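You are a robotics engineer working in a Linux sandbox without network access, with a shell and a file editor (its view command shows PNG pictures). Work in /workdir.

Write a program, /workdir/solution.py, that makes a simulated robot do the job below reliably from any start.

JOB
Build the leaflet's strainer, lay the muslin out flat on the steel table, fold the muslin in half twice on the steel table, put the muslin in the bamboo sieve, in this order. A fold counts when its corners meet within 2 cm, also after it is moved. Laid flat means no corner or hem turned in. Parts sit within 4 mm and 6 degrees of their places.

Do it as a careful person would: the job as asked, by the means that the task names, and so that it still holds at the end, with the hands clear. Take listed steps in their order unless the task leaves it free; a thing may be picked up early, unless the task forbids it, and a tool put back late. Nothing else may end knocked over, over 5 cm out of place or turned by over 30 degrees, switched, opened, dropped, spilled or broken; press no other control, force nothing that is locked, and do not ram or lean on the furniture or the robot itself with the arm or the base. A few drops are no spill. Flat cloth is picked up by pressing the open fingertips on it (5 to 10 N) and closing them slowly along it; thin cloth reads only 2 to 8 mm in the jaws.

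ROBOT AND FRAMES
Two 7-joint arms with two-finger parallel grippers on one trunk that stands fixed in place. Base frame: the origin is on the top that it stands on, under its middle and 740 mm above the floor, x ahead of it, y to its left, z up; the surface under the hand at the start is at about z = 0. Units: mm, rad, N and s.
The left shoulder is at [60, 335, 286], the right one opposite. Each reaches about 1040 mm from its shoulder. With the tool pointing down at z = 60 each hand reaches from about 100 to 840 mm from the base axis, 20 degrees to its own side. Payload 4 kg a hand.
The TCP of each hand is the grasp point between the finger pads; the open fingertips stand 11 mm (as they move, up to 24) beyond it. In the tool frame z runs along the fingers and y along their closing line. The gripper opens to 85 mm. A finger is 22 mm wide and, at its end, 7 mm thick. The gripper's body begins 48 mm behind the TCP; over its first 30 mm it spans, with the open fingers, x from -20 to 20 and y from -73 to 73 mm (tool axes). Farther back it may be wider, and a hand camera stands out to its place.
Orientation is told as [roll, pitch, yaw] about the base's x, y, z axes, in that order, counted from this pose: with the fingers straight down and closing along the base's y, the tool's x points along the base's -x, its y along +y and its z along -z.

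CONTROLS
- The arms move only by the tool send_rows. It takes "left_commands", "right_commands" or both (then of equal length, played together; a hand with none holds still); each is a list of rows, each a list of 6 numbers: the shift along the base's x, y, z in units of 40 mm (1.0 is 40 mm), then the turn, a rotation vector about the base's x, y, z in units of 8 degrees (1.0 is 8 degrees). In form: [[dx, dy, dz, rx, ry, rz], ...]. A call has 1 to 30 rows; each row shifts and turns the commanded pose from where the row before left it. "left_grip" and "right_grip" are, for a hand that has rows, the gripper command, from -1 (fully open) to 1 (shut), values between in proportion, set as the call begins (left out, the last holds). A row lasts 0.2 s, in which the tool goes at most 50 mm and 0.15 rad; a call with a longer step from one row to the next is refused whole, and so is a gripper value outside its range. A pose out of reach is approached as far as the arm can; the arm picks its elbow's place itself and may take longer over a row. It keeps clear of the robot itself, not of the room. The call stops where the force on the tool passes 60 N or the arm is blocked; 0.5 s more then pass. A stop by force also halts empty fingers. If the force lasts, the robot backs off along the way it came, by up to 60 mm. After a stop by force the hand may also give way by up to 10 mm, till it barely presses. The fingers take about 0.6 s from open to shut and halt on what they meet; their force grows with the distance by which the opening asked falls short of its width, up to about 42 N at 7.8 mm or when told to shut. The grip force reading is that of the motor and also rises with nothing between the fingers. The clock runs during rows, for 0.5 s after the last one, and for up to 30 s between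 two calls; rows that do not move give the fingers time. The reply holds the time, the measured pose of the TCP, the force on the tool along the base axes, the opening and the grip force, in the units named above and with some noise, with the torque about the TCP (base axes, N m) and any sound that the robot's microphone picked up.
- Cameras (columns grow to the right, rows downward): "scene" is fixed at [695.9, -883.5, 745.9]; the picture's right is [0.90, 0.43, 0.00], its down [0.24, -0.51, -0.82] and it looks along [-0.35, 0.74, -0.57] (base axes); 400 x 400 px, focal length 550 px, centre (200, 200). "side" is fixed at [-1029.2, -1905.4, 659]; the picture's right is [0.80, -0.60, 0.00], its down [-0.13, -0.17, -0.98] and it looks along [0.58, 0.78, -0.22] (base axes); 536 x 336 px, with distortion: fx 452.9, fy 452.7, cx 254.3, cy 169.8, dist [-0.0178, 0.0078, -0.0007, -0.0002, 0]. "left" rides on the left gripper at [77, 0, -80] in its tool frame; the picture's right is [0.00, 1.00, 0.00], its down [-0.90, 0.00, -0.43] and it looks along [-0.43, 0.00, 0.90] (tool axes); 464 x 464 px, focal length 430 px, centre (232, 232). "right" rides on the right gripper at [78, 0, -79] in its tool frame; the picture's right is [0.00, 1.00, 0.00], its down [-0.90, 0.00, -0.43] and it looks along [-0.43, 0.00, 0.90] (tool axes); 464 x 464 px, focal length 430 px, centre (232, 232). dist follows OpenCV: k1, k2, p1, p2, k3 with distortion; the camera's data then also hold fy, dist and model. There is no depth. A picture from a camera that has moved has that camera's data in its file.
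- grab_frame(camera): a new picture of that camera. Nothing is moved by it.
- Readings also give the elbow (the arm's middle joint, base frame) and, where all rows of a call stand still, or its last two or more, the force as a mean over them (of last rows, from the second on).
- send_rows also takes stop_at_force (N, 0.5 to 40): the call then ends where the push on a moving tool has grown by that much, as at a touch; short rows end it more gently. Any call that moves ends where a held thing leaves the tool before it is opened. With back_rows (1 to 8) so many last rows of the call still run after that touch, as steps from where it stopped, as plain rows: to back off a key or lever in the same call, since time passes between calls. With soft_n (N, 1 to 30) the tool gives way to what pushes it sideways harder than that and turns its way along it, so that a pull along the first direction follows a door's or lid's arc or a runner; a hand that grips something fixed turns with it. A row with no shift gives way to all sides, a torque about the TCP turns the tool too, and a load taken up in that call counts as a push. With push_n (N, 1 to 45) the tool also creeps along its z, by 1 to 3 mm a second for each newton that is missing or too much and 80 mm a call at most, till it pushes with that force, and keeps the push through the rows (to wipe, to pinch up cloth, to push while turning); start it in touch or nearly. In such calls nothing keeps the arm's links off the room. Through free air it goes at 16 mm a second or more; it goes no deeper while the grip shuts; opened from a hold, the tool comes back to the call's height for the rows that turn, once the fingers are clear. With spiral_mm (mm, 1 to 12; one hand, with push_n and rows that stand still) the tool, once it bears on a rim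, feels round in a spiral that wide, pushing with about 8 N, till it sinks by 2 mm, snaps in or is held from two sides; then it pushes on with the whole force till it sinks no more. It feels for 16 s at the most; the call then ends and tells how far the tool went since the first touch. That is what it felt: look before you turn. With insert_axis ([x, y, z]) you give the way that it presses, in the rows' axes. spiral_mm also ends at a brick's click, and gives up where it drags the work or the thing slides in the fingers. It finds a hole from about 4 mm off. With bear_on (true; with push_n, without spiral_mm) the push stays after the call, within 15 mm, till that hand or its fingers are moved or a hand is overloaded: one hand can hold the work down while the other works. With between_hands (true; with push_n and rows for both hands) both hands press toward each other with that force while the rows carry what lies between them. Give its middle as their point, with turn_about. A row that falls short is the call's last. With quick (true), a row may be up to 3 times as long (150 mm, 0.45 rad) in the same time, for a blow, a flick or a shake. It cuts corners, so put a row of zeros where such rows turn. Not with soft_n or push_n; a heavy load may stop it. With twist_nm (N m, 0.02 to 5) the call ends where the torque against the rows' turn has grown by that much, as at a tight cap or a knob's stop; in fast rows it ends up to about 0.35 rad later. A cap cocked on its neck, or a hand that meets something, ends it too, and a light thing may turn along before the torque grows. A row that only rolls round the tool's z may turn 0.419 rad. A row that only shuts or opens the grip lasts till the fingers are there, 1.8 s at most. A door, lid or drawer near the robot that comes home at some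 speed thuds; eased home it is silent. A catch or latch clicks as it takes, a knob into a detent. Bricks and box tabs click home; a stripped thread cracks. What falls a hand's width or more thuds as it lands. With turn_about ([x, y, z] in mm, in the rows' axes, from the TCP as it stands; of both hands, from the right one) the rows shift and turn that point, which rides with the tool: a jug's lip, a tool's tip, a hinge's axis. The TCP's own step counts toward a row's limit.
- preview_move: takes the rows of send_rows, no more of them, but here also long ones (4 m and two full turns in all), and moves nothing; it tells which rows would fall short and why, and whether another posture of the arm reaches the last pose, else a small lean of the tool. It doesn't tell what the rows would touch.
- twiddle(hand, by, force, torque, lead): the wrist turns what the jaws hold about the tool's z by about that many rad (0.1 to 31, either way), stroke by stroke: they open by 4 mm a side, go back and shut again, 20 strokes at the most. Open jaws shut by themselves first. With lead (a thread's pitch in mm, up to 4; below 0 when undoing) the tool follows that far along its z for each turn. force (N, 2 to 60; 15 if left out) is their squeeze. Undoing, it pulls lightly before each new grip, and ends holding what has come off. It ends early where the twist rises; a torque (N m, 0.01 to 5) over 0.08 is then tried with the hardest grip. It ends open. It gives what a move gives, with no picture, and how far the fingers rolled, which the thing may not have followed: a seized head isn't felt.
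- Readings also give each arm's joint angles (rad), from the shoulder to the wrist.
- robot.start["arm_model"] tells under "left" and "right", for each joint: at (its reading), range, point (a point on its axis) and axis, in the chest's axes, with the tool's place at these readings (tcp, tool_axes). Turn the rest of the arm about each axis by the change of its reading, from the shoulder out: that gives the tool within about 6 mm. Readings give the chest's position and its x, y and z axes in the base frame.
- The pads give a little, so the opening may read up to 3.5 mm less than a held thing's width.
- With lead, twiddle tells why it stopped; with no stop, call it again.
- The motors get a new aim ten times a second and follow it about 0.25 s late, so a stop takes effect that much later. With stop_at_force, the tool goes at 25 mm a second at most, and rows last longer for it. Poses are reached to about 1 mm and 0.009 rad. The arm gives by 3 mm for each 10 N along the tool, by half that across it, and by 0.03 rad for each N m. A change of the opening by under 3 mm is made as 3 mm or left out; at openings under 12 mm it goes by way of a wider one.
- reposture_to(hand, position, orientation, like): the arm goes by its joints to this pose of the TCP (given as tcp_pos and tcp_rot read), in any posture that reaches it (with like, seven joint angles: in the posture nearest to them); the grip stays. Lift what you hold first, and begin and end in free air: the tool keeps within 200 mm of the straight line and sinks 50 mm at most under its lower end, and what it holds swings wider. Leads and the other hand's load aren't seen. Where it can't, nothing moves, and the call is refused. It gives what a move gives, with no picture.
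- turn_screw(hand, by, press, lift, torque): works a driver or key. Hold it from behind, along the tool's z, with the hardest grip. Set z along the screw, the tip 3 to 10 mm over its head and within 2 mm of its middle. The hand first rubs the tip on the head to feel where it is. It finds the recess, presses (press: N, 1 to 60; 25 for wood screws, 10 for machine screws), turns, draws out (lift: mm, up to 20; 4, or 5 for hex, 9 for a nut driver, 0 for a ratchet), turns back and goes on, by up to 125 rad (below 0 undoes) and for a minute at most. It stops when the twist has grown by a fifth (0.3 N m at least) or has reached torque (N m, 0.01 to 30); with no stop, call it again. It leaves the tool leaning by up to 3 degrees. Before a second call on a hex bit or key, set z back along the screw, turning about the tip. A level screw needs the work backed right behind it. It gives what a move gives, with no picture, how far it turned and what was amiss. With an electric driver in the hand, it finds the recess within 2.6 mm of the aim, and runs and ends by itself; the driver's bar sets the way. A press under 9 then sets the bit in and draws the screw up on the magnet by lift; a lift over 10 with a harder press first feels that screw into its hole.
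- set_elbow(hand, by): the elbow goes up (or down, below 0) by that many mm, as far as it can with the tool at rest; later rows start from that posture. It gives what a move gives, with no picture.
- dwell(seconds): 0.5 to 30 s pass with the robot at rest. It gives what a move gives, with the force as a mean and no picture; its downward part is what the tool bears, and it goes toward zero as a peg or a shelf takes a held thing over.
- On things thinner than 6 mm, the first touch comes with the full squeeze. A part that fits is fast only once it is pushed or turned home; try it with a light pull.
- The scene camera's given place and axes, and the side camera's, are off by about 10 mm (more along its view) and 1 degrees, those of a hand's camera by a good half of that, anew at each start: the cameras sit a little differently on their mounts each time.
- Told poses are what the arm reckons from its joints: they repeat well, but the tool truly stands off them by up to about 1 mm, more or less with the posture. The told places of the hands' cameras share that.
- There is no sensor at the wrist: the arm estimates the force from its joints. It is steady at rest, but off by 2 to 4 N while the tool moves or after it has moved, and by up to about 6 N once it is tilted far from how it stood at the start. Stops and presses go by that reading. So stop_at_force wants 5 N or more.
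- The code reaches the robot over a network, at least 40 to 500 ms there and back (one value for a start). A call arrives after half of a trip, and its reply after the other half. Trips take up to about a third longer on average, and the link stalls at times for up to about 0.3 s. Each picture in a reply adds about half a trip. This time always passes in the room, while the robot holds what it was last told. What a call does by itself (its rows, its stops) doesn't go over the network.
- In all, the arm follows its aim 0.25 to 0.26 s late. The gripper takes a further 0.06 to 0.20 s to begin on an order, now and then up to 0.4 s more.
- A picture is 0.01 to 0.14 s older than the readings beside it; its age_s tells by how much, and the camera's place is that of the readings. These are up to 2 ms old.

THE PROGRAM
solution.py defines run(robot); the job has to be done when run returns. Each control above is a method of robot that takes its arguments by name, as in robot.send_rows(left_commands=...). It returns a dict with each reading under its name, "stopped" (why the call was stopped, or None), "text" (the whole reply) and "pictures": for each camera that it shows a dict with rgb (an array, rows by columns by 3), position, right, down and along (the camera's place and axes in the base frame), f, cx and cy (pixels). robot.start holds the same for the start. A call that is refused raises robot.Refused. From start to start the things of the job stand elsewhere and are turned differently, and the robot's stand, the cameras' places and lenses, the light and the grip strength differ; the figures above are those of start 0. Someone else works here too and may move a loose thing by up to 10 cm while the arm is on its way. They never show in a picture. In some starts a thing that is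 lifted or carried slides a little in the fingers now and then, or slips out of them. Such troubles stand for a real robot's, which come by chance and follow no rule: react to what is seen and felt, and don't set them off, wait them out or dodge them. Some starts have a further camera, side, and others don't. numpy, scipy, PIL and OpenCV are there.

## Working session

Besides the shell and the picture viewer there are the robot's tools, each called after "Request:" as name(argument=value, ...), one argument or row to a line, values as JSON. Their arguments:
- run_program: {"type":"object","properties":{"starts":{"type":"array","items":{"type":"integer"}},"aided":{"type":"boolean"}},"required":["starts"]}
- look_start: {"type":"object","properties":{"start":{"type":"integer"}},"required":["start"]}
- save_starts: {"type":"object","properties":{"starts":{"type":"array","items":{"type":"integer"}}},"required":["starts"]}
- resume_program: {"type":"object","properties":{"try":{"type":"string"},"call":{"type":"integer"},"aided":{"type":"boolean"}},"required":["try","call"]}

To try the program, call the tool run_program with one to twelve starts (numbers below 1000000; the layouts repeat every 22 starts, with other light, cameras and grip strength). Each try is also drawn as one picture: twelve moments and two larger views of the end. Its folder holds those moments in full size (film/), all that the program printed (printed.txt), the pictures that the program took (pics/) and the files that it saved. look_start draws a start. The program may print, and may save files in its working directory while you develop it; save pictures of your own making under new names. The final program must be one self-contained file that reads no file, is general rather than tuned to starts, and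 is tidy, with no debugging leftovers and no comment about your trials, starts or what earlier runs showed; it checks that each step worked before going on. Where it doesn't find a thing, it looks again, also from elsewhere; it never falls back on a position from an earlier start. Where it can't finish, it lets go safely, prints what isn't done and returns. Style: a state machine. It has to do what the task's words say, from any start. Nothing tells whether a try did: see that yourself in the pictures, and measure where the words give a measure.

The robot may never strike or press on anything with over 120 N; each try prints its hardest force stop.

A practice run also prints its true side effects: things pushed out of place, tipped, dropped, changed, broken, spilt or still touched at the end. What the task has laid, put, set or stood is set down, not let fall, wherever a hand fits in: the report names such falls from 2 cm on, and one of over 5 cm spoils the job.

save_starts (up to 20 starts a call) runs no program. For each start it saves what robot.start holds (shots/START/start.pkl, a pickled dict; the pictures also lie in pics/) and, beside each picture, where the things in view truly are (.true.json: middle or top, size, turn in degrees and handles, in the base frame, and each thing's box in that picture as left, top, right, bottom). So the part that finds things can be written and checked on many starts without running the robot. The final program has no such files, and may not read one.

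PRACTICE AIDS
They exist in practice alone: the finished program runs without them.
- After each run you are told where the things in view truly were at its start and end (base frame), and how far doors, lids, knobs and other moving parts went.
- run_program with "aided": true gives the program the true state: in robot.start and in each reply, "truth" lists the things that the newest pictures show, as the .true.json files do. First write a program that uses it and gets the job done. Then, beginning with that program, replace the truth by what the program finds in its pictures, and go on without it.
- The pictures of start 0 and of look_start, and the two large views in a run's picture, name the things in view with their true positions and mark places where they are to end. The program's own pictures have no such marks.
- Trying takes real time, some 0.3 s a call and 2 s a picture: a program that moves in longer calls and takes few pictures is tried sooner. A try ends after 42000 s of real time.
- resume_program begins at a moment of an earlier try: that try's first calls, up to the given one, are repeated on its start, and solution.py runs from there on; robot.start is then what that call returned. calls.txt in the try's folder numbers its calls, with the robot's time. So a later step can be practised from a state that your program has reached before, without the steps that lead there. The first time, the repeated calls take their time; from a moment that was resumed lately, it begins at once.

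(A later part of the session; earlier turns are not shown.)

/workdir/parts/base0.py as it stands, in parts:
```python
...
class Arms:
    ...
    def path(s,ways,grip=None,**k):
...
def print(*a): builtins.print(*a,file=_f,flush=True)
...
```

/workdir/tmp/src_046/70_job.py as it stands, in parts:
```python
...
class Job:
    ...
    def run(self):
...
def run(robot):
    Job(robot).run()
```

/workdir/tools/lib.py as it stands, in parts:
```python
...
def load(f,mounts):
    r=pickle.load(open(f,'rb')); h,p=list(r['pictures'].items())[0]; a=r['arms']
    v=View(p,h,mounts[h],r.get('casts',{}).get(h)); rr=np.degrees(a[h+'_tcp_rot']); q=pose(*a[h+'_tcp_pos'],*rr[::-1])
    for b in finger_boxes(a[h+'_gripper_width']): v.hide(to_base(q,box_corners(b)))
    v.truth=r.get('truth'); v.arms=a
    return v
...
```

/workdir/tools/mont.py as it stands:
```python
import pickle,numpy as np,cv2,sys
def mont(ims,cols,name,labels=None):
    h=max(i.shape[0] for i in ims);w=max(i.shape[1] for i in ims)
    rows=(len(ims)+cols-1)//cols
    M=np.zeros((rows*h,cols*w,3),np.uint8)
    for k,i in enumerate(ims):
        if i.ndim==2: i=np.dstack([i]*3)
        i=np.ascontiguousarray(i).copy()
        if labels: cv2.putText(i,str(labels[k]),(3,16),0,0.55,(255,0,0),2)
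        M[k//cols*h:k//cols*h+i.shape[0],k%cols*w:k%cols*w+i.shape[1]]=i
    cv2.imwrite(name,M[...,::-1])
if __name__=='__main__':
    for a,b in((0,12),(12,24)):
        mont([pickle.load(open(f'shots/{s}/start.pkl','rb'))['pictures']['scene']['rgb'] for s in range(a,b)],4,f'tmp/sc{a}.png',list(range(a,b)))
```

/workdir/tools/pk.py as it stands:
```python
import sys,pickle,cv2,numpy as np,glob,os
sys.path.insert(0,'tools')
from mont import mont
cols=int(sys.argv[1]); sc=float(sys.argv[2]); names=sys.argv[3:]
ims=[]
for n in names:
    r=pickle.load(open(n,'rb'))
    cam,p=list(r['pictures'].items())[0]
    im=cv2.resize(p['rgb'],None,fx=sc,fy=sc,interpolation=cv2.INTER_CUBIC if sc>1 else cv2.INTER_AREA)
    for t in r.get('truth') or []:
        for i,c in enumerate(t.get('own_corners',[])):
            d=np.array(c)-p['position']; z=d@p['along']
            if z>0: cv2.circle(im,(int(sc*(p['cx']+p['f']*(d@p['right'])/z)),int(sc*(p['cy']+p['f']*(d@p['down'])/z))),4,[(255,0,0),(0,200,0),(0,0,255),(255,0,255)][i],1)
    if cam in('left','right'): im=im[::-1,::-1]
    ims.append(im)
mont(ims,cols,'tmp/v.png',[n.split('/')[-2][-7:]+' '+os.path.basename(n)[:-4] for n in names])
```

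```bash
cd /workdir; head -40 runs/047_start74/log.txt | cut -c1-260; head -50 runs/047_start74/calls.txt | cut -c1-100 | tail -32
```

```text
[0 t0 r0] STATE SURVEY
[1 t6 r4]    ! reposture_to []
[2 t10 r8]    ! reposture_to []
[16 t28 r29]    ! reposture_to []
[17 t33 r32]    ! reposture_to []
[19 t33 r44] STATE INSPECT
[22 t54 r60]    ! reposture_to []
[25 t57 r64] panfit [ 340.2 -319.9   -0.    -0.     0.    -0. ] 1.98 0.92
[25 t57 r64] pan [ 340.2 -319.9   -0.    -0.     0.    -0. ] [] [([340.0, -320.0, 38.0], 0.0, 0)] [([455.0, 307.0, 13.0], -90.0, 0), ([605.0, 271.0, 13.0], -72.0, 0), ([269.0, 246.0, 21.0], 28.0, 0)]
[25 t57 r64] STATE ADD_BATTEN
[36 t77 r87] examine [475.1 392.4 290.2 325.9] [([455.0, 307.0, 13.0], -90.0, 0), ([605.0, 271.0, 13.0], -72.0, 0)]
[38 t83 r93] close up 0.66 0.89
[42 t89 r99]    ! send_rows ['stopped in row 5 (right hand): the held thing left the tool; the commanded pose is now the measured one']
[42 t89 r99] SETBACK stopped in row 5 (right hand): the held thing left the tool; the commanded pose is now the measured one
[43 t90 r100] STATE INSPECT
[47 t100 r110] panfit [ 339.8 -320.    -0.    -0.1   -0.    -0. ] 1.98 0.92
[47 t100 r110] pan [ 339.8 -320.    -0.    -0.1   -0.    -0. ] [] [([340.0, -320.0, 38.0], 0.0, 0)] [([476.0, 308.0, 12.0], -88.0, 90), ([605.0, 271.0, 13.0], -72.0, 0), ([269.0, 246.0, 21.0], 28.0, 0)]
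[47 t100 r110] STATE ADD_BATTEN
[58 t120 r130] examine [271.2 259.1 452.7 486.2] [([476.0, 308.0, 12.0], -88.0, 90), ([605.0, 271.0, 13.0], -72.0, 0)]
[58 t120 r131] tip over ((1.73), 'left', ([  0.,  -4.,  34., 180.,   0.,   0.]), ([542.9, 168.7,  29.7, 120. ,   0. , -46. ]))
[61 t128 r137] close up 0.77 0.91
[71 t146 r157] STATE INSPECT
[76 t154 r166] panfit [ 340.1 -320.    -0.    -0.    -0.    -0. ] 1.98 0.91
[76 t154 r166] pan [ 340.1 -320.    -0.    -0.    -0.    -0. ] [] [([340.0, -320.0, 38.0], 0.0, 0)] [([554.0, 172.0, 15.0], -61.0, 1), ([605.0, 271.0, 13.0], -72.0, 0), ([269.0, 246.0, 21.0], 28.0, 0)]
[76 t154 r166] STATE ADD_BATTEN
[87 t172 r186] examine [453.1 388.5 339.2 357.3] [([554.0, 172.0, 15.0], -61.0, 1), ([605.0, 271.0, 13.0], -72.0, 0)]
[89 t176 r189] close up 0.75 1.0
[97 t198 r262] held [(([ 338.8, -375.4,  115.2,   -0.2,   -2.3,   -0.5]), (0.96)), (([ 338.8, -375.4,  115.2,   -0.2,   -2.3,   -0.5]), (0.96))] expected [ 339.2 -375.4  115.8   -0.2    0.5   -0.5] pan [ 340.1 -320. ] 0.03 [([338.0, -375.0, 129.0], 180.0, 2), 
[103 t212 r282] SETBACK the pan or the held batten is not where it was
[104 t213 r283] STATE INSPECT
[108 t220 r291] panfit [ 340.3 -318.    -0.     1.6   -0.    -0. ] 1.98 0.03
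[114 t226 r297] SETBACK the pan is not where it was
[114 t226 r297] STATE INSPECT
[119 t235 r306] panfit [ 339.6 -320.1   -0.     2.4   -0.    -0. ] 1.98 0.03
[125 t241 r313] SETBACK the pan is not where it was
[125 t241 r313] STATE INSPECT
[130 t250 r321] panfit [ 339.4 -318.5   -0.     1.5   -0.    -0. ] 1.98 0.03
[136 t255 r328] SETBACK the pan is not where it was
[136 t255 r328] STATE INSPECT
[141 t264 r335] panfit [ 340.5 -324.1   -0.     0.6   -0.    -0. ] 1.98 0.03
19 33.4 s grab_frame
20 41.8 s send_rows
21 47.2 s send_rows
22 53.8 s reposture_to
23 53.9 s grab_frame
24 56.9 s send_rows
25 57.0 s grab_frame
26 59.9 s send_rows
27 60.0 s grab_frame
28 60.1 s grab_frame
29 62.6 s send_rows
30 62.6 s grab_frame
31 62.8 s grab_frame
32 66.3 s send_rows
33 70.8 s send_rows
34 70.8 s grab_frame
35 77.1 s send_rows
36 77.2 s grab_frame
37 82.6 s send_rows
38 82.7 s grab_frame
39 83.6 s send_rows
40 86.2 s send_rows
41 87.3 s send_rows
42 88.9 s send_rows
43 90.3 s send_rows
44 97.1 s send_rows
45 97.2 s grab_frame
46 100.1 s send_rows
47 100.2 s grab_frame
48 103.1 s send_rows
49 103.2 s grab_frame
50 103.3 s grab_frame
```

View /workdir/runs/047_start74/film.png

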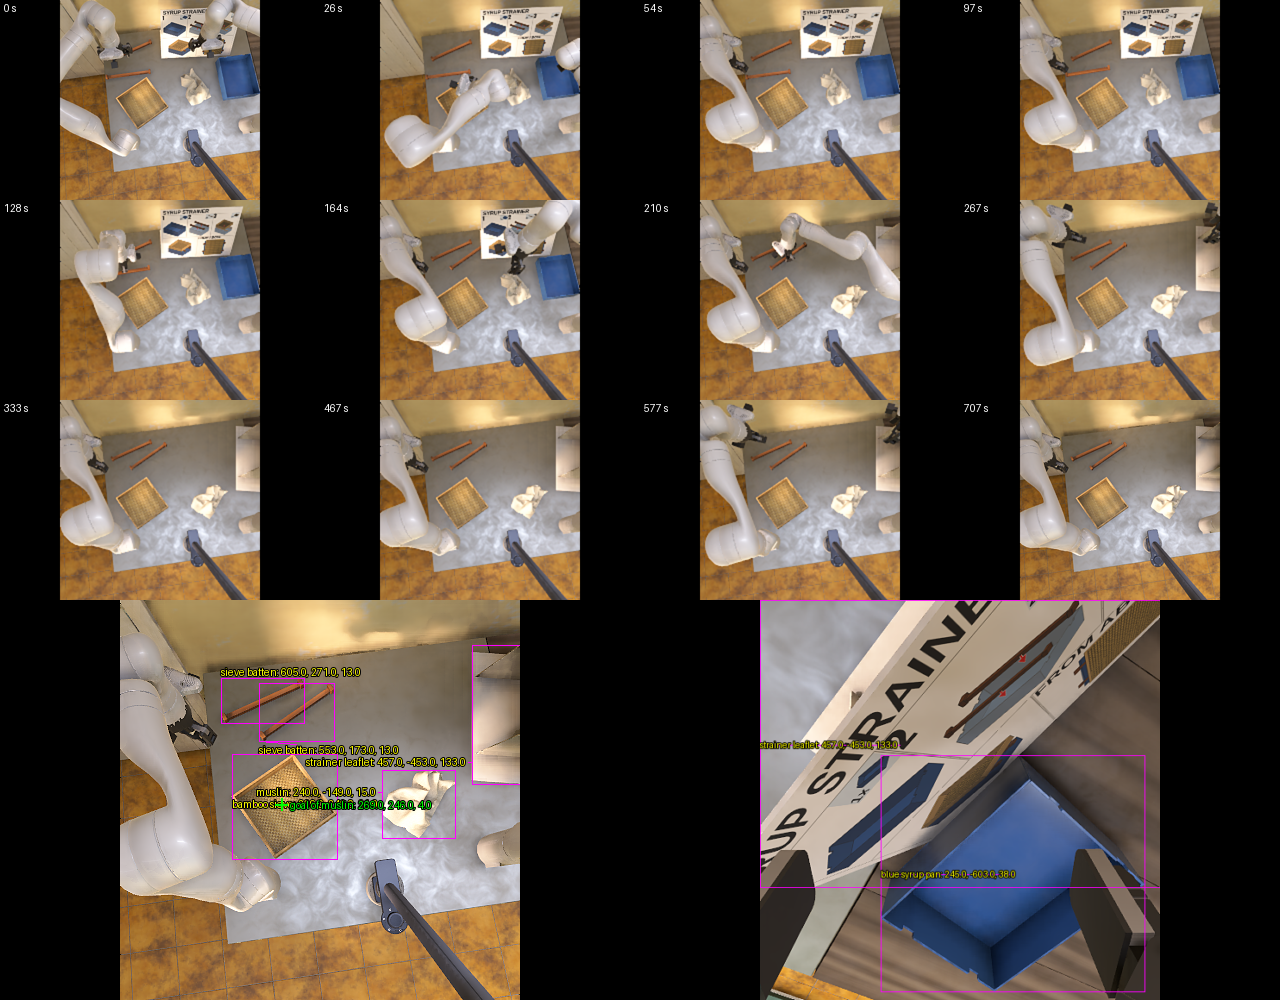

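```bash
cd /workdir && sed -n 86,104p runs/047_start74/calls.txt | tr '\n' ';'; python3 - <<'E'
import pickle,glob
for f in sorted(glob.glob('runs/047_start74/p*.pkl')):
    n=int(f[-7:-4])
    if 70<=n<=106:
        r=pickle.load(open(f,'rb')); a=r['arms']
        print(n,list(r['pictures']),a['right_tcp_pos'],a['right_tcp_rot'],a['right_elbow'],[(t['name'][:10],t['centre'],t['yaw']) for t in r['truth'] if t['name'][:4] in('stra','blue') and 'centre' in t])
E
sed -n 150,305p src/50_strainer.py; ls runs/047_start74/film
```

```text
86 172.2 s send_rows;87 172.3 s grab_frame;88 175.7 s send_rows;89 175.8 s grab_frame;90 177.4 s send_rows;91 180.0 s send_rows;92 182.0 s send_rows;93 183.6 s send_rows;94 189.2 s send_rows;95 193.7 s send_rows;96 193.8 s grab_frame;97 198.3 s send_rows;98 199.7 s send_rows;99 206.0 s send_rows;100 207.2 s send_rows;101 209.1 s send_rows;102 210.3 s send_rows;103 211.7 s send_rows;104 213.1 s send_rows;74 ['right'] [340.1, -400.7, 340.6] [-0.002, 0.449, -1.573] [101.0, -348.0, 704.0] [('blue syrup', [340.0, -320.0, 38.0], 0.0)]
76 ['right'] [339.6, -177.8, 265.0] [0.005, -0.464, -1.574] [165.0, -258.0, 687.0] [('blue syrup', [340.0, -320.0, 38.0], 0.0), ('strainer l', [607.0, -122.0, 133.0], -95.0)]
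78 ['left'] [421.3, -245.0, 435.2] [-0.003, 0.272, -2.085] [69.2, -333.8, 706.9] [('strainer l', [607.0, -122.0, 133.0], -95.0), ('blue syrup', [340.0, -320.0, 38.0], 0.0)]
79 ['right'] [421.3, -245.0, 435.2] [-0.003, 0.272, -2.085] [69.2, -333.8, 706.9] [('strainer l', [607.0, -122.0, 133.0], -95.0), ('blue syrup', [340.0, -320.0, 38.0], 0.0)]
81 ['left'] [330.0, 21.5, 433.0] [-0.002, 0.267, -1.574] [125.2, -297.0, 699.9] []
82 ['right'] [330.0, 21.5, 433.0] [-0.002, 0.267, -1.574] [125.2, -297.0, 699.9] []
85 ['right'] [419.5, 175.9, 183.6] [0.0, -0.339, -0.025] [243.9, -105.1, 591.0] [('strainer l', [607.0, -122.0, 133.0], -95.0)]
87 ['right'] [537.0, 143.5, 225.1] [0.002, 0.445, -2.12] [269.8, -185.2, 620.9] [('strainer l', [607.0, -122.0, 133.0], -95.0)]
89 ['right'] [543.3, 191.4, 103.3] [-0.003, 0.171, -1.073] [370.0, -93.9, 446.0] [('strainer l', [607.0, -122.0, 133.0], -95.0)]
96 ['left'] [359.7, -375.1, 144.1] [0.003, 0.169, 3.14] [124.2, -338.0, 701.9] [('strainer l', [452.0, -474.0, 146.0], -12.0), ('blue syrup', [245.0, -603.0, 38.0], -12.0)]
106 ['right'] [339.4, -400.9, 339.4] [-0.002, 0.445, -1.567] [83.9, -373.1, 703.8] [('strainer l', [457.0, -453.0, 133.0], -12.0), ('blue syrup', [245.0, -603.0, 38.0], -12.0)]
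            raise Setback(f"no loose {shape.name} is in view")
        pairings = [[(part, self.plan(part, seat)) for part, seat in zip(parts, order)] for order in itertools.permutations(seats)]
        pairing = min(pairings, key=lambda pairs: sum(plan[0] for _, plan in pairs))
        part, (_, hand, hold, seat) = min(pairing, key=lambda pair: pair[0].pose[0] - 10 * pair[0].pose[2])
        self.arms.park(OTHER[hand])
        self.examine(hand, part)
        if part.shape is not shape:
            return self.tip_over(part)
        if shape is BATTEN and self.room.clearance(hand_balls(placed(part.pose, hold), PART_OPENING), [part, self.pan]) < -4:
            return self.drag_clear(hand, part)
        grasp = self.pick(hand, part, hold)
        try:
            self.seat(hand, part, grasp, seat)
        except Slipped:
            raise
        except Setback:
            self.put_back(hand, part, grasp)
            raise

    def examine(self, hand, part):
        """Measures a part from close by and, for a batten, tells from aside which way up it lies."""
        lies = BATTEN_LIES if part.shape is BATTEN else [(part.shape, 0)]
        guesses, matches = [Thing(shape, part.pose + pose(yaw=turn), part.play) for shape, turn in lies], 0
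        views = [self.arms.look_at(hand, part.pose[:3], 330, part.pose[YAW] + np.array([60, 90, 120, 240, 270, 300]), tilts)
                 for tilts in [(45, 35)] * (part.shape is BATTEN) + [(0, 12, 25)]]
        for chosen in (views[:1], views[-1:], views, views[-1:]):
            for guess in guesses:
                fit([guess], chosen)
            matches += len(chosen) * np.array([guess.match for guess in guesses])
        note('examine', matches * 100, true('batten'))
        best = guesses[matches.argmax()]
        part.shape, part.pose = best.shape, best.pose
        if best.match < 0.5:
            raise Setback(f"the {part.shape.name} is not where it was")

    def drag_clear(self, hand, batten):
        """Slides a batten away from what lies too close beside it for the fingers."""
        side = max((1, -1), key=lambda side: self.room.distances(to_base(batten.pose, [[0, 30 * side, 12]]), [batten])[0])
        presses = [unwound(hand, holding(placed(placed(batten.pose, pose(z=17, roll=-15 * side)), pose(yaw=flip))))
                   for flip in (0, 180)]
        self.arms.drag(hand, min(presses, key=lambda p: strain(hand, p)), 30 * side * across(direction(batten.pose[YAW])))

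    def plan_tipping(self, batten):
        """The easiest way to stand a batten on its edge in a free place: the hand, its hold and its leaning pose."""
        room, (_, bar, (_, top)) = self.room, batten.shape.boxes[0]
        edge, footprint = pose(0, -batten.shape.size[1] / 2), between(np.array([-150, -12, 12]), [135, -12, 12], 19)
        places = Grid((room.wall - 380, room.left_edge - 310), (room.wall - 50, room.left_edge - 50), 40).points
        plans = []
        for place, yaw in itertools.product(places.reshape(-1, 2), range(0, 360, 30)):
            points = to_base(pose(*place, 0, yaw), footprint)
            if min(room.distances(points, [batten]).min(), room.left_edge - points[:, 1].max()) > 40:
                for hand, flip in itertools.product(HANDS, (0, 180)):
                    hold = pose(0, np.mean(bar), top + 15, flip)
                    grasp = unwound(hand, placed(batten.pose, hold))
                    leaning = unwound(hand, placed(pose(*place, 0, yaw, 0, TOPPLING_LEAN), seen_from(edge, hold)))
                    cost = awkwardness(room, {hand: leaning}, [batten]) + strain(hand, grasp) ** 4
                    plans.append((cost + length(leaning - grasp) / 900, hand, hold, leaning))
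        if not plans:
            raise Setback("there is no room for setting a batten upright")
        note('tip over', min(plans, key=lambda plan: plan[0]))
        return min(plans, key=lambda plan: plan[0])[1:]

    def tip_over(self, batten):
        """Gives a batten a quarter turn towards upright: leans it past its balance and lets it topple."""
        arms, (hand, hold, leaning) = self.arms, self.plan_tipping(batten)
        arms.park(OTHER[hand])
        grasp = self.pick(hand, batten, hold)
        self.carry(hand, batten, grasp, leaning + pose(z=110))
        arms.move({hand: leaning + pose(z=12)}, step=25)
        arms.move({hand: leaning}, step=3, stop_at_force=8)
        arms.grip([hand], arms.opening(hand) + 7, rest=1)
        arms.move({hand: [placed(arms.pose(hand), pose(z=back)) for back in (5, 10, 15, 20)]})
        arms.shift([hand], (0, 0, 100), step=25)

    def pick(self, hand, part, hold):
        arms = self.arms
        grasp = unwound(hand, placed(part.pose, hold))
        arms.travel({hand: grasp + pose(z=75)}, PART_OPENING)
        close_up = Thing(part.shape, part.pose.copy(), pose(4, 4, 0.01, 2, 0.01, 0.01))
        fit([close_up], [arms.look(hand)], (6, 4, 3))
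        note('close up', close_up.seen, close_up.match)
        if close_up.match < 0.4 or length(close_up.pose - part.pose) > 10:
            raise Setback(f"the {part.shape.name} is not where it was")
        arms.move({hand: grasp + pose(z=40)}, rest=0)
        if arms.move({hand: grasp}, step=5, stop_at_force=12):
            raise Setback(f"the fingers met something above the {part.shape.name}")
        arms.grip([hand], 0, rest=1)
        self.check_grip(hand, part)
        return grasp

    def check_grip(self, hand, part):
        low, high = GRIPPED_WIDTH[part.shape.name]
        if not low < self.arms.opening(hand) < high:
            raise Slipped(f"the {part.shape.name} is not between the fingers")

    def carry(self, hand, part, grasp, goal):
        arms = self.arms
        up = arms.pose(hand)
        up[2] = max(goal[2], up[2] + 30)
        arms.move({hand: up}, step=35)
        arms.move(arms.route({hand: goal}, load=balls_of(part, grasp), ignore=[part]), step=35, rest=2)
        self.check_grip(hand, part)
        arms.check_arrival({hand: goal})

    def measure_held(self, hand, part, grasp):
        """Looks with the other camera where the held part and the pan under it are."""
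        arms, watcher = self.arms, OTHER[hand]
        expected = placed(arms.pose(hand), seen_from(grasp, part.pose))
        view = arms.look_at(watcher, at_height(expected, 110), 420, [180 + 90 * SIDE[watcher]], [45])
        arms.park(watcher)
        along = direction(arms.pose(hand)[3])
        slides = [(other.pose - expected)[:2] @ along for other in candidates(part.shape, [view], expected[2])]
        play = pose(*(0.1 + 20 * np.abs(along)), 3, 0.05, 5, 5 if part.shape is SIEVE else 0.01)
        guesses = [Thing(part.shape, expected + pose(*slide * along), play)
                   for slide in [0] + slides if abs(slide) < 110]
        for guess in guesses:
            fit([guess], [view], (16, 10, 5, 3))
        held = max(guesses, key=lambda guess: guess.match)
        for solid in held.solids():
            view.hide(solid)
        pan = Thing(PAN, self.pan.pose.copy(), pose(3, 4, 0.01, 0.05, 0.01, 0.01))
        fit([pan], [view], (6, 4, 3))
        pan.pose[1:] = self.pan.pose[1:]
        note('held', [(g.pose, round(g.match, 2)) for g in guesses], 'expected', expected, 'pan', pan.pose[:2], pan.match, true('sieve'))
        if pan.match < 0.35 or held.match < 0.45:
            raise Setback(f"the pan or the held {part.shape.name} is not where it was")
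        return held, pan

    def seat(self, hand, part, grasp, seat):
        """Lowers the part into its seat, and feels for the notches if it stops short of them."""
        arms = self.arms
        hover = placed(placed(self.pan.pose, seat), seen_from(part.pose, grasp)) + pose(z=50)
        self.carry(hand, part, grasp, unwound(hand, hover))
        held, pan = self.measure_held(hand, part, grasp)
        goal = placed(placed(pan.pose, seat), seen_from(held.pose, arms.pose(hand)))
        goal[3] = arms.pose(hand)[3] + wrap(goal[3] - arms.pose(hand)[3])
        for above in (22, 14):
            arms.move({hand: goal + pose(z=above)}, step=15)
        arms.check_arrival({hand: goal + pose(z=above)})
        touched = arms.move({hand: goal - pose(z=2)}, step=3, stop_at_force=8)
        note('touched', hand, goal, touched, arms.pose(hand) - goal, arms.force(hand), true('sieve'))
        if part.shape is BATTEN and arms.pose(hand)[2] > goal[2] + 3:
            arms.shift([hand], (0, 0, 0), push_n=8, spiral_mm=4, insert_axis=[0, 0, -1])
            note('spiral', arms.pose(hand) - goal, true('sieve'))
        self.let_go(hand)

    def put_back(self, hand, part, grasp):
        self.arms.park(OTHER[hand])
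        self.carry(hand, part, grasp, grasp + pose(z=110))
        self.arms.move({hand: grasp + pose(z=20)})
        self.arms.move({hand: grasp}, step=4, stop_at_force=9)
        self.let_go(hand)

    def let_go(self, hand):
        self.arms.grip([hand], PART_OPENING, rest=1)
        self.arms.shift([hand], (0, 0, 70), step=25)
00_0s.png
01_26s.png
02_54s.png
03_97s.png
04_128s.png
05_164s.png
06_210s.png
07_267s.png
08_333s.png
09_467s.png
10_577s.png
11_707s.png
```

```bash
cd /workdir && cat > tools/rig.py <<'E'
# one line per trial of the rig
import sys,glob,re
def trials(pre):
  for d in sorted(glob.glob(f'/workdir/runs/{pre}*')):
    t=None; st=''
    for l in list(open(d+'/log.txt'))+['[0 ] STATE X']:
        b=l.split('] ',1)[-1].strip()
        if b.startswith('STATE'):
            if t: yield t
            t=None; st=b[6]
        elif b.startswith('FOLD'): st='F'+b[5]
        elif b.startswith('VAR'): t=dict(d=d,st=st,var=dict(x.split('=') for x in b.split()[1:]),n={})
        elif t is None: continue
        elif b.startswith('rel '):
            t[b[4]]={(h,int(i)):tuple(map(int,v.split(','))) for h,i,v in re.findall(r'([lr])(\d)\(([^)]*)\)',b)}; t['n'][b[4]]=int(l[1:].split()[0])
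        elif b.startswith('pinched'): t['w']=eval(b[8:])
        elif b.startswith('iron'): t['inner']=b.split()[1]
        elif b.startswith('SETBACK'): t['fail']=b[8:40]
if __name__=='__main__':
  rows=[]
  for t in trials(sys.argv[1]):
    if 'b' not in t: continue
    for k in t['b']:
        f=lambda s:'%3d %3d %3d'%t[s][k] if k in t.get(s,{}) else ' '*11
        rows.append(f"{t['st']:2} {' '.join('%2s'%v for v in t['var'].values())} {t['d'][-2:]}:{t['n']['b']}{k[0]}{k[1]} b{f('b')} w{t.get('w',[0,0])[k[0]=='r']:4} j{f('j')} u{f('u')} s{f('s')} {t.get('inner','')} {t.get('fail','')}")
  print('\n'.join(sorted(rows)))
E
python3 tools/rig.py 047; python3 tools/easy.py 047
```

```text
F0 26  0 18  0 71:398l2 b -6  23  11 w 1.5 j            u            s             stopped in row 2 (right hand): t
F0 26  0 18  0 71:398r3 b 16  -2   2 w 0.0 j            u            s             stopped in row 2 (right hand): t
F0 26  0 18  1 72:303l1 b  4   7  18 w 1.9 j  0   1   5 u 25   2   5 s 30  56   1 80 
F0 26  0 18  1 72:303r2 b  3  26   1 w 1.6 j-13  26   9 u  2  13  32 s 51 -30  21 80 
F0 26  0 18  1 75:304l2 b -8  23  10 w 1.6 j -8  25   3 u 11  25  19 s            65 
F0 26  0 18  1 75:304r3 b  7  22  16 w 2.1 j -6  17   9 u 26  20   3 s            65 
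F0 26  0 18  1 82:369l1 b -6  25  11 w 2.1 j  0  20  11 u 20  19  11 s            65 
F0 26  0 18  1 82:369r2 b-11  21  10 w 2.1 j -8  18   9 u 23  18  13 s            65 
F0 26  1  8  0 73:323l0 b  5  24   7 w 2.3 j -8  26  -2 u 22  23   5 s 29 -15   5 65 
F0 26  1  8  0 73:323r1 b -6  18   1 w 2.3 j -5  12 -10 u 19  10   7 s 21  51   7 65 
F0 26  1  8  0 81:403l3 b-14  11   1 w 1.6 j  0  14   1 u 39  18  17 s            65 
F0 26  1  8  0 81:403r2 b -4  25   1 w 1.6 j-10  14   1 u 48  16  19 s 66 -22   7 65 
F0 26  1 18  1 80:278l1 b  2  13  14 w 2.1 j  0  13   6 u 46  13   3 s            65 stopped in row 11 (left hand): t
F0 26  1 18  1 80:278r2 b-10  25   1 w 2.1 j -1  22   3 u 15  29  11 s            65 stopped in row 11 (left hand): t
F0 26  2  8  1 77:284l3 b -2  25  12 w 1.6 j  1  10  27 u 26  20  11 s             
F0 26  2  8  1 77:284r0 b -3  30   5 w 1.6 j -9  27   0 u 29  36  13 s             
F0 26  2  8  1 79:412l3 b -4  28  18 w 2.0 j -1  18  22 u 57  17   2 s            65 
F0 26  2  8  1 79:412r0 b 10  26   5 w 2.8 j  0  18   8 u 37  24   5 s            65 
F0 26  2 18  0 78:367l1 b -1  11  10 w 1.9 j -1  13  11 u 28  15   1 s            65 
F0 26  2 18  0 78:367r2 b -5  20   9 w 1.9 j  0  20   3 u 20  22   1 s            65 
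F1 26  0  8  0 82:402l2 b -7  27   4 w 2.3 j -5  25  21 u 35  19  25 s             
F1 26  0  8  0 82:402l3 b -9  20   6 w 2.3 j  1  11  12 u 23  13  16 s             
F1 26  0  8  1 73:359r1 b  2 -13   7 w 3.0 j  1  -7  21 u 41 -19   5 s             
F1 26  0  8  1 73:359r2 b -9  25   7 w 3.0 j  0  25  -1 u 15  22  21 s             
F1 26  0 18  1 77:309l0 b-14  16  13 w 2.3 j  0  14   7 u 33  15  16 s             
F1 26  0 18  1 77:309l1 b  3   9   3 w 2.3 j  0   5  -4 u 13   4  13 s             
F1 26  1  8  0 79:451r2 b-35 -41  11 w 2.4 j-49 -53   6 u            s             
F1 26  1  8  0 79:451r3 b-23   5   1 w 2.4 j -9   8 -13 u -2  15  19 s             
F1 26  1  8  1 81:436l1 b-10  20  13 w 2.4 j  0  12  13 u 47  12  23 s 56 -15  22 65 
F1 26  1  8  1 81:436l2 b -5  15   7 w 2.4 j  0  12  21 u 61  14  11 s 68 -12  11 65 
F1 26  1 18  0 72:338l1 b  6 -22   1 w 1.6 j -4 -29  16 u  6 -41   5 s            65 
F1 26  1 18  0 80:308l0 b-14   5   8 w 2.8 j  0   2   7 u 32   4   7 s 33   1   9 35 
F1 26  1 18  0 80:308l1 b 22  24   2 w 2.8 j-10  20 -14 u-47 -19   7 s-47 -19   7 35 
F1 26  2 18  0 75:339l2 b-31  27  28 w 2.1 j-31  17  12 u 23  47   8 s             
F1 26  2 18  0 75:339r1 b-23   5  10 w 2.3 j -1   8   4 u -9   9  32 s             
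F1 26  2 18  1 78:400l2 b-10  14   3 w 2.9 j-10  19   7 u 71  19  27 s             
F1 26  2 18  1 78:400l3 b-10  22   8 w 2.9 j-13  18   4 u 32  17  27 s             
T  18  0  8  0 75:216l1 b  2  21   1 w 1.6 j  0  15  14 u 20  19   9 s            80 
T  18  0  8  0 75:216r2 b  0  27   3 w 1.6 j-17  13  -8 u  6  22  19 s            80 
T  18  0  8  0 76:276l3 b  4  19  16 w 1.5 j  0  13  18 u 20  13   1 s             
T  18  0  8  0 76:276r2 b  1  26  13 w 1.5 j  8  20  11 u 20  24   1 s             
T  18  0  8  0 76:351l2 b  0  23   3 w 2.1 j -1  20   4 u 27  17  12 s 34  10  12 65 
T  18  0  8  0 76:351r1 b  0  22  14 w 1.5 j  0  15  13 u 13  24   5 s  7  39   1 65 
T  18  0  8  0 79:322l0 b 28  20   9 w 2.0 j 11  21  -4 u 29  12   1 s            50 
T  18  0  8  0 79:322r3 b 15  20   4 w 2.0 j  2  20   0 u 19  17   2 s            50 
T  18  0 18  0 80:251l0 b -5  17   9 w 1.6 j  0  15   8 u 20  19  10 s  6  63   6 50 
T  18  0 18  0 80:251r1 b  2  27   1 w 1.6 j -1  22  -2 u 51   9  14 s            50 
T  18  0 18  0 81:183l1 b -2  22  11 w 1.6 j  0  17  15 u 18  18   1 s 24  15   1 65 
T  18  0 18  0 81:183r2 b-11  23  14 w 1.6 j -9  22  -2 u 25  24   7 s 35  35   1 65 
T  18  0 18  1 79:351l3 b  8  34   1 w 1.6 j-10  26   3 u  8   5  17 s             
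T  18  0 18  1 79:351r2 b -1  28   1 w 1.6 j  0  24  -8 u 17  24  10 s             
T  18  0 18  1 81:286l3 b 16  11   1 w 1.6 j  3  11 -15 u-12   6   5 s-12   6   5 65 
T  18  0 18  1 81:286r2 b -4  21   1 w 4.0 j  0  21   9 u 18  19  10 s 17  23   5 65 
T  18  1  8  0 82:230l1 b -2  15   1 w 2.1 j -1  16   4 u 30  26  12 s 30  26  12 65 
T  18  1  8  0 82:230r2 b -1  24   1 w 1.6 j-20  10 -12 u 46  25  12 s 46  25  12 65 
T  18  1  8  0 82:260l0 b -2  24   1 w 1.3 j -1  19   0 u 15  22  11 s            50 stopped in row 16 (right hand): 
T  18  1  8  0 82:260r3 b -1  20  11 w 4.7 j  0  16  19 u 33  12   1 s            50 stopped in row 16 (right hand): 
T  18  1 18  1 80:223l3 b  3  32   1 w 1.6 j  2  21  18 u 10  28   1 s 10  28   1 50 
T  18  1 18  1 80:223r2 b -2  24   1 w 1.6 j -3  26   8 u 18  25   7 s 13  30   7 50 
T  18  2  8  0 72:188l2 b  0  19  19 w 1.6 j  2  21   7 u 43  22   1 s 40  33   1 65 
T  18  2  8  0 72:188r3 b  1  25  14 w 1.6 j -2  23  13 u 64  20   1 s 68  13   1 65 
T  18  2  8  0 73:246l0 b -6  24  10 w 1.1 j  4  16   1 u 11  22   1 s             
T  18  2  8  0 73:246r3 b -1  18  16 w 1.5 j -3  24  10 u 17  24   7 s             
T  18  2  8  0 78:238l1 b -2  14   1 w 1.6 j  0   9  -1 u  9   8  10 s             
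T  18  2  8  0 78:238r0 b -1  24   3 w 1.6 j -3  24   9 u 13  27   7 s             
T  18  2 18  1 73:187l1 b -5  22  11 w 1.5 j -5  19   6 u 61   7   9 s            50 
T  18  2 18  1 73:187r0 b  5  -1   1 w 1.5 j-10  17 -10 u 26  46  17 s            50 
T  26  0  8  0 75:157l1 b -5  25   1 w 2.1 j  0  17   9 u 20  21  15 s            65 
T  26  0  8  0 75:157r2 b -3  25   1 w 1.6 j -7  21  -3 u 12  22  14 s            65 
T  26  0  8  0 77:133l1 b -1  25   1 w 2.1 j  0  12  -1 u  9  16  11 s            50 
T  26  0  8  0 77:133r2 b  0  27   1 w 2.1 j -1  20  -1 u 16  23  11 s            50 
T  26  0  8  1 71:133l2 b -5  24   1 w 1.5 j -5  19  -4 u  9  20  14 s             
T  26  0  8  1 71:133r1 b -5  26   1 w 2.0 j -7  23  -1 u 10  28  12 s             
T  26  0  8  1 75:246l0 b -1  20  11 w 1.6 j  0  16   9 u 16  21   1 s 52 -30   2 65 
T  26  0  8  1 75:246r3 b -4  13  15 w 2.1 j  0   5  13 u 20   7   1 s 37  63   1 65 
T  26  0  8  1 79:251l1 b -4  18  16 w 2.0 j -1   9  20 u 23  15   1 s            65 
T  26  0  8  1 79:251r2 b -7  17  10 w 1.6 j  0  12  13 u 22  18   1 s            65 
T  26  0  8  1 82:314l0 b -2  28   1 w 2.1 j -7  23   0 u 10  27  12 s            65 stopped in row 4 (right hand): t
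T  26  0  8  1 82:314r3 b -9  15   7 w 2.1 j  0   3  21 u 36  10   1 s            65 stopped in row 4 (right hand): t
T  26  0 18  0 71:355l1 b -4  20  12 w 1.5 j-11  14   8 u 24   6  13 s             
T  26  0 18  0 71:355r2 b -8  22   6 w 2.0 j -1  14  10 u 31  21  11 s             
T  26  0 18  0 76:295l3 b  0  24   1 w 2.1 j  0  19   6 u 35  18   7 s 39  18   5 95 
T  26  0 18  0 76:295r0 b -4  27   8 w 1.5 j -5  31   2 u  4  32   9 s  3  33   9 95 
T  26  0 18  0 77:231l2 b -4  19  10 w 1.6 j -4  15   5 u 20  15  13 s             
T  26  0 18  0 77:231r3 b -8  19  13 w 2.1 j  0   8  26 u 37  19   1 s             
T  26  0 18  0 82:284l1 b -4  29   1 w 2.3 j -1  19  11 u  6  22  16 s 15  41  10 65 
T  26  0 18  0 82:284r2 b -5  22   3 w 2.1 j -3  21   2 u 14  23  10 s 26  12  12 65 
T  26  0 18  1 72:215l1 b -6  21   1 w 1.6 j -1  22  -1 u  3  20  15 s            65 
T  26  0 18  1 72:215r0 b -7  24   4 w 1.9 j -6  24   2 u 15  24  12 s            65 
T  26  0 18  1 81:342l3 b  4  15  18 w 1.6 j  0   8  23 u 23  17   1 s            50 
T  26  0 18  1 81:342r2 b -9  31   4 w 1.9 j  3  24  18 u 31  22   1 s            50 
T  26  0 18  1 82:135l1 b -7  26   1 w 2.1 j -1  15   4 u  5  18  11 s 51 -52  13 65 
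T  26  0 18  1 82:135r2 b -7  25   1 w 2.1 j -7  21   0 u 17  25  12 s            65 
T  26  1  8  0 77:203l0 b -5  20   6 w 1.6 j  0  18   7 u 46  19   4 s 62   5   5 65 
T  26  1  8  0 77:203r3 b-13  16   1 w 1.6 j -5  10  -3 u 19  24  14 s 26  43  13 65 
T  26  1  8  0 81:156l1 b -6  24   1 w 1.9 j -6  21   1 u 29  25  11 s 28  25  11 50 
T  26  1  8  0 81:156r2 b -6  27   1 w 1.9 j -1  23   8 u 37  24  14 s 36  27  14 50 
T  26  1  8  0 81:209l0 b -7  15  12 w 1.6 j  7  19   6 u 11  27   5 s  6  23  36 65 
T  26  1  8  0 81:209r3 b -4  23   1 w 1.6 j -6   8 -13 u 15   0  15 s 33  24  46 65 
T  26  1 18  0 73:296l3 b -6  25   1 w 7.6 j -4  20  15 u 24  25   8 s 13  50   7 50 
T  26  1 18  0 73:296r2 b -8  19   1 w 1.5 j -1  17   7 u 31  24   8 s 48   1   7 50 
T  26  1 18  1 73:137l2 b -6  26   1 w 1.5 j -7  19  -3 u 18  24  12 s             
T  26  1 18  1 73:137r1 b -5  25   1 w 1.9 j -5  22  -1 u 26  30  13 s             
T  26  1 18  1 78:156l1 b -4  26   1 w 1.9 j -1  25   2 u 34  27  12 s            50 
T  26  1 18  1 78:156r2 b -5  27   1 w 1.9 j -1  24   4 u 44  27  10 s            50 
T  26  2  8  0 80:135l1 b -4  22   1 w 8.5 j -2  17  10 u 16  15  14 s 42 -17  14 35 
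T  26  2  8  0 80:135r2 b -6  27   1 w 1.6 j 10  17  11 u 16  29   1 s  2  65   1 35 
T  26  2  8  0 82:339l1 b -5  28   1 w 2.1 j -4  19  12 u 30  27  11 s 30  27  11 65 
T  26  2  8  0 82:339r2 b -4  22   1 w 2.1 j -1  20   4 u 30  23  10 s 30  23  10 65 
T  26  2  8  1 77:175l0 b -8  12   8 w 2.1 j  0  13   4 u 27  19   6 s            65 
T  26  2  8  1 77:175r3 b -4  23  13 w 2.1 j  0   9  26 u 38  24   1 s            65 
T  26  2 18  1 72:147l1 b  0  27   1 w 1.6 j  0  17  19 u 14  29   7 s            65 
T  26  2 18  1 72:147r0 b -1  23   5 w 1.9 j  0   7  18 u 21  20   5 s            65 
T  26  2 18  1 75:275l2 b -4  21   1 w 1.6 j -1  19   3 u -7  27  10 s -7  27  10 50 
T  26  2 18  1 75:275r1 b -3  21   1 w 8.1 j  0  20   5 u -7  21  12 s -7  21  12 50 
T  33  0  8  0 72:276l0 b -9  23   5 w 1.9 j -1  19  -3 u 33  22  10 s            65 
T  33  0  8  0 72:276r3 b  2   6  13 w 1.9 j  0  10  18 u 22  17   2 s            65 
T  33  0  8  0 75:189l0 b-10  16  11 w 2.1 j  0  10   9 u 29  16   1 s            65 
T  33  0  8  0 75:189r3 b  3   9  14 w 2.1 j  0   7  12 u 20   9   1 s            65 
T  33  0  8  1 79:295l0 b-20  18   7 w 2.4 j -3  22  11 u-10  25  13 s            65 
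T  33  0  8  1 79:295r3 b 21  -8   1 w 2.0 j -2  -3 -11 u-10  -2   2 s            65 
T  33  0 18  0 71:259l1 b -8  18   1 w 2.0 j -1  16  -1 u -1  18   9 s -3  25   8 65 
T  33  0 18  0 71:259r0 b -8  13  16 w 2.0 j  0   5  18 u  8   6  23 s  1   5  18 65 
T  33  0 18  0 71:316l1 b-14  23  10 w 2.0 j -1  20  10 u 22  16  12 s             
T  33  0 18  0 71:316r0 b-10  26   1 w 2.0 j -1  22   8 u 20  16  16 s             
T  33  0 18  0 78:216l2 b -8  24  11 w 1.6 j-14  11   4 u 23  21  19 s             
T  33  0 18  0 78:216r3 b -7  18  14 w 1.9 j  0   0  18 u 35  11   1 s             
T  33  0 18  0 78:261l1 b -4  23  10 w 1.9 j  2  26   8 u 21  26   1 s            65 
T  33  0 18  0 78:261r2 b-11  20   9 w 2.9 j -1  14   5 u 19  18  15 s            65 
T  33  0 18  1 77:250l1 b -3  12   1 w 1.6 j -1   4   8 u 31   9   8 s            65 
T  33  0 18  1 77:250r0 b -8  26   1 w 1.6 j  0  10  24 u 22  22   5 s            65 
T  33  0 18  1 80:164l0 b -8  12   1 w 2.1 j  0  11   5 u  8  21   4 s            65 
T  33  0 18  1 80:164r3 b -8  21  20 w 2.1 j  0   7  33 u-12  -1  39 s            65 
T  33  1  8  1 76:220l0 b-18  23   7 w 2.1 j  0  14  11 u 53  27   2 s             
T  33  1  8  1 76:220r1 b 10   8   1 w 2.1 j -3  19  -9 u 49  10  19 s             
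T  33  1  8  1 79:186l0 b-18  22  12 w 4.0 j-10  15  10 u 27  24  16 s            65 
T  33  1  8  1 79:186r3 b 21  -6   1 w 2.4 j  6  -3  -9 u 23   2   2 s            65 
T  33  1 18  0 82:203l0 b-11  16   1 w 2.3 j -1  17   4 u 47  16  14 s 37  64  14 65 
T  33  1 18  0 82:203r3 b-10  26  14 w 2.3 j  0  17  21 u 56  30   1 s            65 
T  33  1 18  1 72:242l2 b -5  24  10 w 1.9 j -1  22   8 u 45  21  15 s            65 
T  33  1 18  1 72:242r3 b-19   9   1 w 1.9 j -1  14  -1 u 36  15  13 s            65 
T  33  2  8  0 76:377l0 b-15  17   1 w 1.5 j -6  22   1 u 22  32  17 s 38  10  17 35 
T  33  2  8  0 76:377r1 b-11  24   1 w 2.1 j -6  23  11 u            s            35 
T  33  2  8  1 71:186l2 b-14  23   9 w 2.0 j -1  23   6 u 54  20  11 s            65 
T  33  2  8  1 71:186r3 b 23  -1   1 w 2.0 j  4  -8 -11 u 26   0   5 s            65 
T  33  2  8  1 78:290l0 b-12  23   2 w 1.9 j -2  22   5 u 32  28   3 s            65 
T  33  2  8  1 78:290r3 b  0  22   1 w 2.4 j -4  20   4 u 27  20  12 s            65 
T  33  2 18  0 73:266l0 b-11  25   1 w 1.5 j  0  16  16 u 35  27  10 s            65 
T  33  2 18  0 73:266r1 b-10  18  10 w 2.3 j -1  11   5 u 30  11   7 s 64 -20   8 65 
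T  33  2 18  1 80:191l0 b-10  11   6 w 1.6 j  5  24  21 u 22  33   3 s            65 
T  33  2 18  1 80:191r1 b-11  21   1 w 2.1 j -1  17   5 u 25  20  15 s            65 
start71 23 F30 74 T21 93[0o59,1^,2^,3o66] s 92[0o51,1^,2^,3u46] T23 91[0o20,1u18,2^,3o47] s 91[0^,3u48] T10 89[0o20,1o22,3o50] s 95[1^,3u56] T01 92[0^,1^,3o58] s 95[1^,3o33] T21 94[1o18,2^,3o41] s 94[1u25,2^,3u39]! 94[1u25,2^,3o37] s
start72 22 F30 57 P3x 55 T10 94[2^,3o43] s 94[2^,3^] T23 96[] T10 95[1o21,2^] T23 86[2^,3o20] T03 89[1o21,3u22] 42 24
start73 27 F30 79[0o43,2u47,3o51] T21 93[0u36,1^,2^,3u54] s 93[0u27,1^,2^,3u61] T01 95[0^,3o56] s 96[0^,3^] T03 98[1^,2^] T01 98[0^] T32 92[] 46! 22

start75 19 F30 82[0u24,3o19] T21 96[0^,1^,2^,3o20] T30 98[] T21 97[0^,1^,2^,3^] T30 96[] T21 97[1^,2^,3^] 47 28
start76 22 F30 69 P21! 70 P03 43 Pxx 60 P32 89[0^,1o30,3u35] s 94[1u27,3u33] T10 97[1o28,2^,3o35] s 96[1^,2^,3^] T23 95[1u22] T03 89[0^,1o31,2u59] s 95[0^,1^] T12 96[2^] T10
start77 22 F30 73 T21 96[0^,1o19,2^,3o32] s 97[1o18,2^,3^] T30 95[1u23] T03 97[1o18,2^,3^] T23 97[2^] T10 96[1o20,2^,3^] 47 24
start78 25 F30 80[0o28,2u22,3o37] T21 94[0^,1^,2^,3o21] s 95[0^,1^,2^,3^] T23 95[2^] T10 97[1^,2^] T12 97[1u18,2^] T03 81[0o23,1o27,3o43] P12 94[1o28,3^] s 94[1o17,2^,3^] 48 25
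start79 21 F30 70 P21 93[0^,1u33,2o21,3u42] s 95[0^,1u37,3u46] T03 86[0o41,1o31,2^] s 95[1^,2^,3o47] T12 96[3u46] s 96[3u47] T03 87[0o33,1o18,2^] T30 89[0o21] T32 88[0o28,1o21,2^,3o23] s 87[0o22,1^,2^,3^] 44
start80 22 F30 69 T21 96[1^,3^] T30 88[2^,3o47] T10 97[1^] T23 97[0^] T10 97[1^]! 49 25
start81 25 F30 74 T21 97[1^,2^,3^] T12 98[0^] T03 45 F01 76 s 77 T32 93[1o44,3o32] s 92[1u54,3^] T23 83[0^,1o53,3u31] s 93[0^,1^] 48 24
start82 21 F30 80[0o24,3o48] T21 95[1o17,2^,3o23] s 94[1^,2^,3^] T30 96[0^] T21 97[1^,2^,3^] T30! 67 T21 97[1^,2^] T30! 71 T21 97[1^,2^,3^] 49 25
```

```bash
cd /workdir && cat > tools/stowfx.py <<'E'
# corner stack before and after stowing, in the frame of the stack's diagonal (out, aside, z)
import sys,glob,re,numpy as np,itertools
def C(l): return np.array(eval(re.search(r'\[\((\[\[.*?\]\])',l)[1]),float)
def spread(c): return '%2d/%2d'%tuple(max(np.linalg.norm((a-b)[:k]) for a,b in itertools.combinations(c,2)) for k in (2,3))
def show(c,mid):
    o=c.mean(0)[:2]-mid; o/=np.linalg.norm(o); a=np.arctan2(o[1],o[0])-np.pi/4; R=np.array([[np.cos(a),np.sin(a),0],[-np.sin(a),np.cos(a),0],[0,0,1]])
    q=c@R.T; q[:,:2]-=q[:,:2].max(0); q[:,2]-=87*(q[:,2].min()>60); return spread(c)+' '+' '.join('(%3d%4d%3d)'%tuple(x) for x in q)
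for pre in sys.argv[1:]:
  for d in sorted(glob.glob(f'/workdir/runs/{pre}*')):
    for l in open(d+'/log.txt'):
        if ' LOOK ' in l and '[([' in l: last=l
        if '] pan [' in l: pan=np.array(l.split('pan [')[1].split()[:2],float)
        if ' END ' in l: print(d[-2:],show(C(last),np.array(re.findall(r'\[([^\[\]]*)\]',last)[3].split(),float)),' -> ',show(C(l),pan))
E
python3 tools/stowfx.py 042 046; python3 - <<'E'
import sys; sys.path.insert(0,'tools')
from rig import trials
import subprocess
fs=[f"{t['d']}/p{t['n']['u']-k:03d}.pkl" for t in trials('047') if t['st'][0]=='F' and 'u' in t and t['d'][-2:] in ('82','77','78','73') for k in (1,0)]
subprocess.run(['python3','tools/pk.py','4','0.75']+fs)
E
```

```text
Traceback (most recent call last):
  File "/workdir/tools/stowfx.py", line 12, in <module>
    if '] pan [' in l: pan=np.array(l.split('pan [')[1].split()[:2],float)
                           ~~~~~~~~^^^^^^^^^^^^^^^^^^^^^^^^^^^^^^^^^^^^^^^
ValueError: could not convert string to float: '-370.5]'
```

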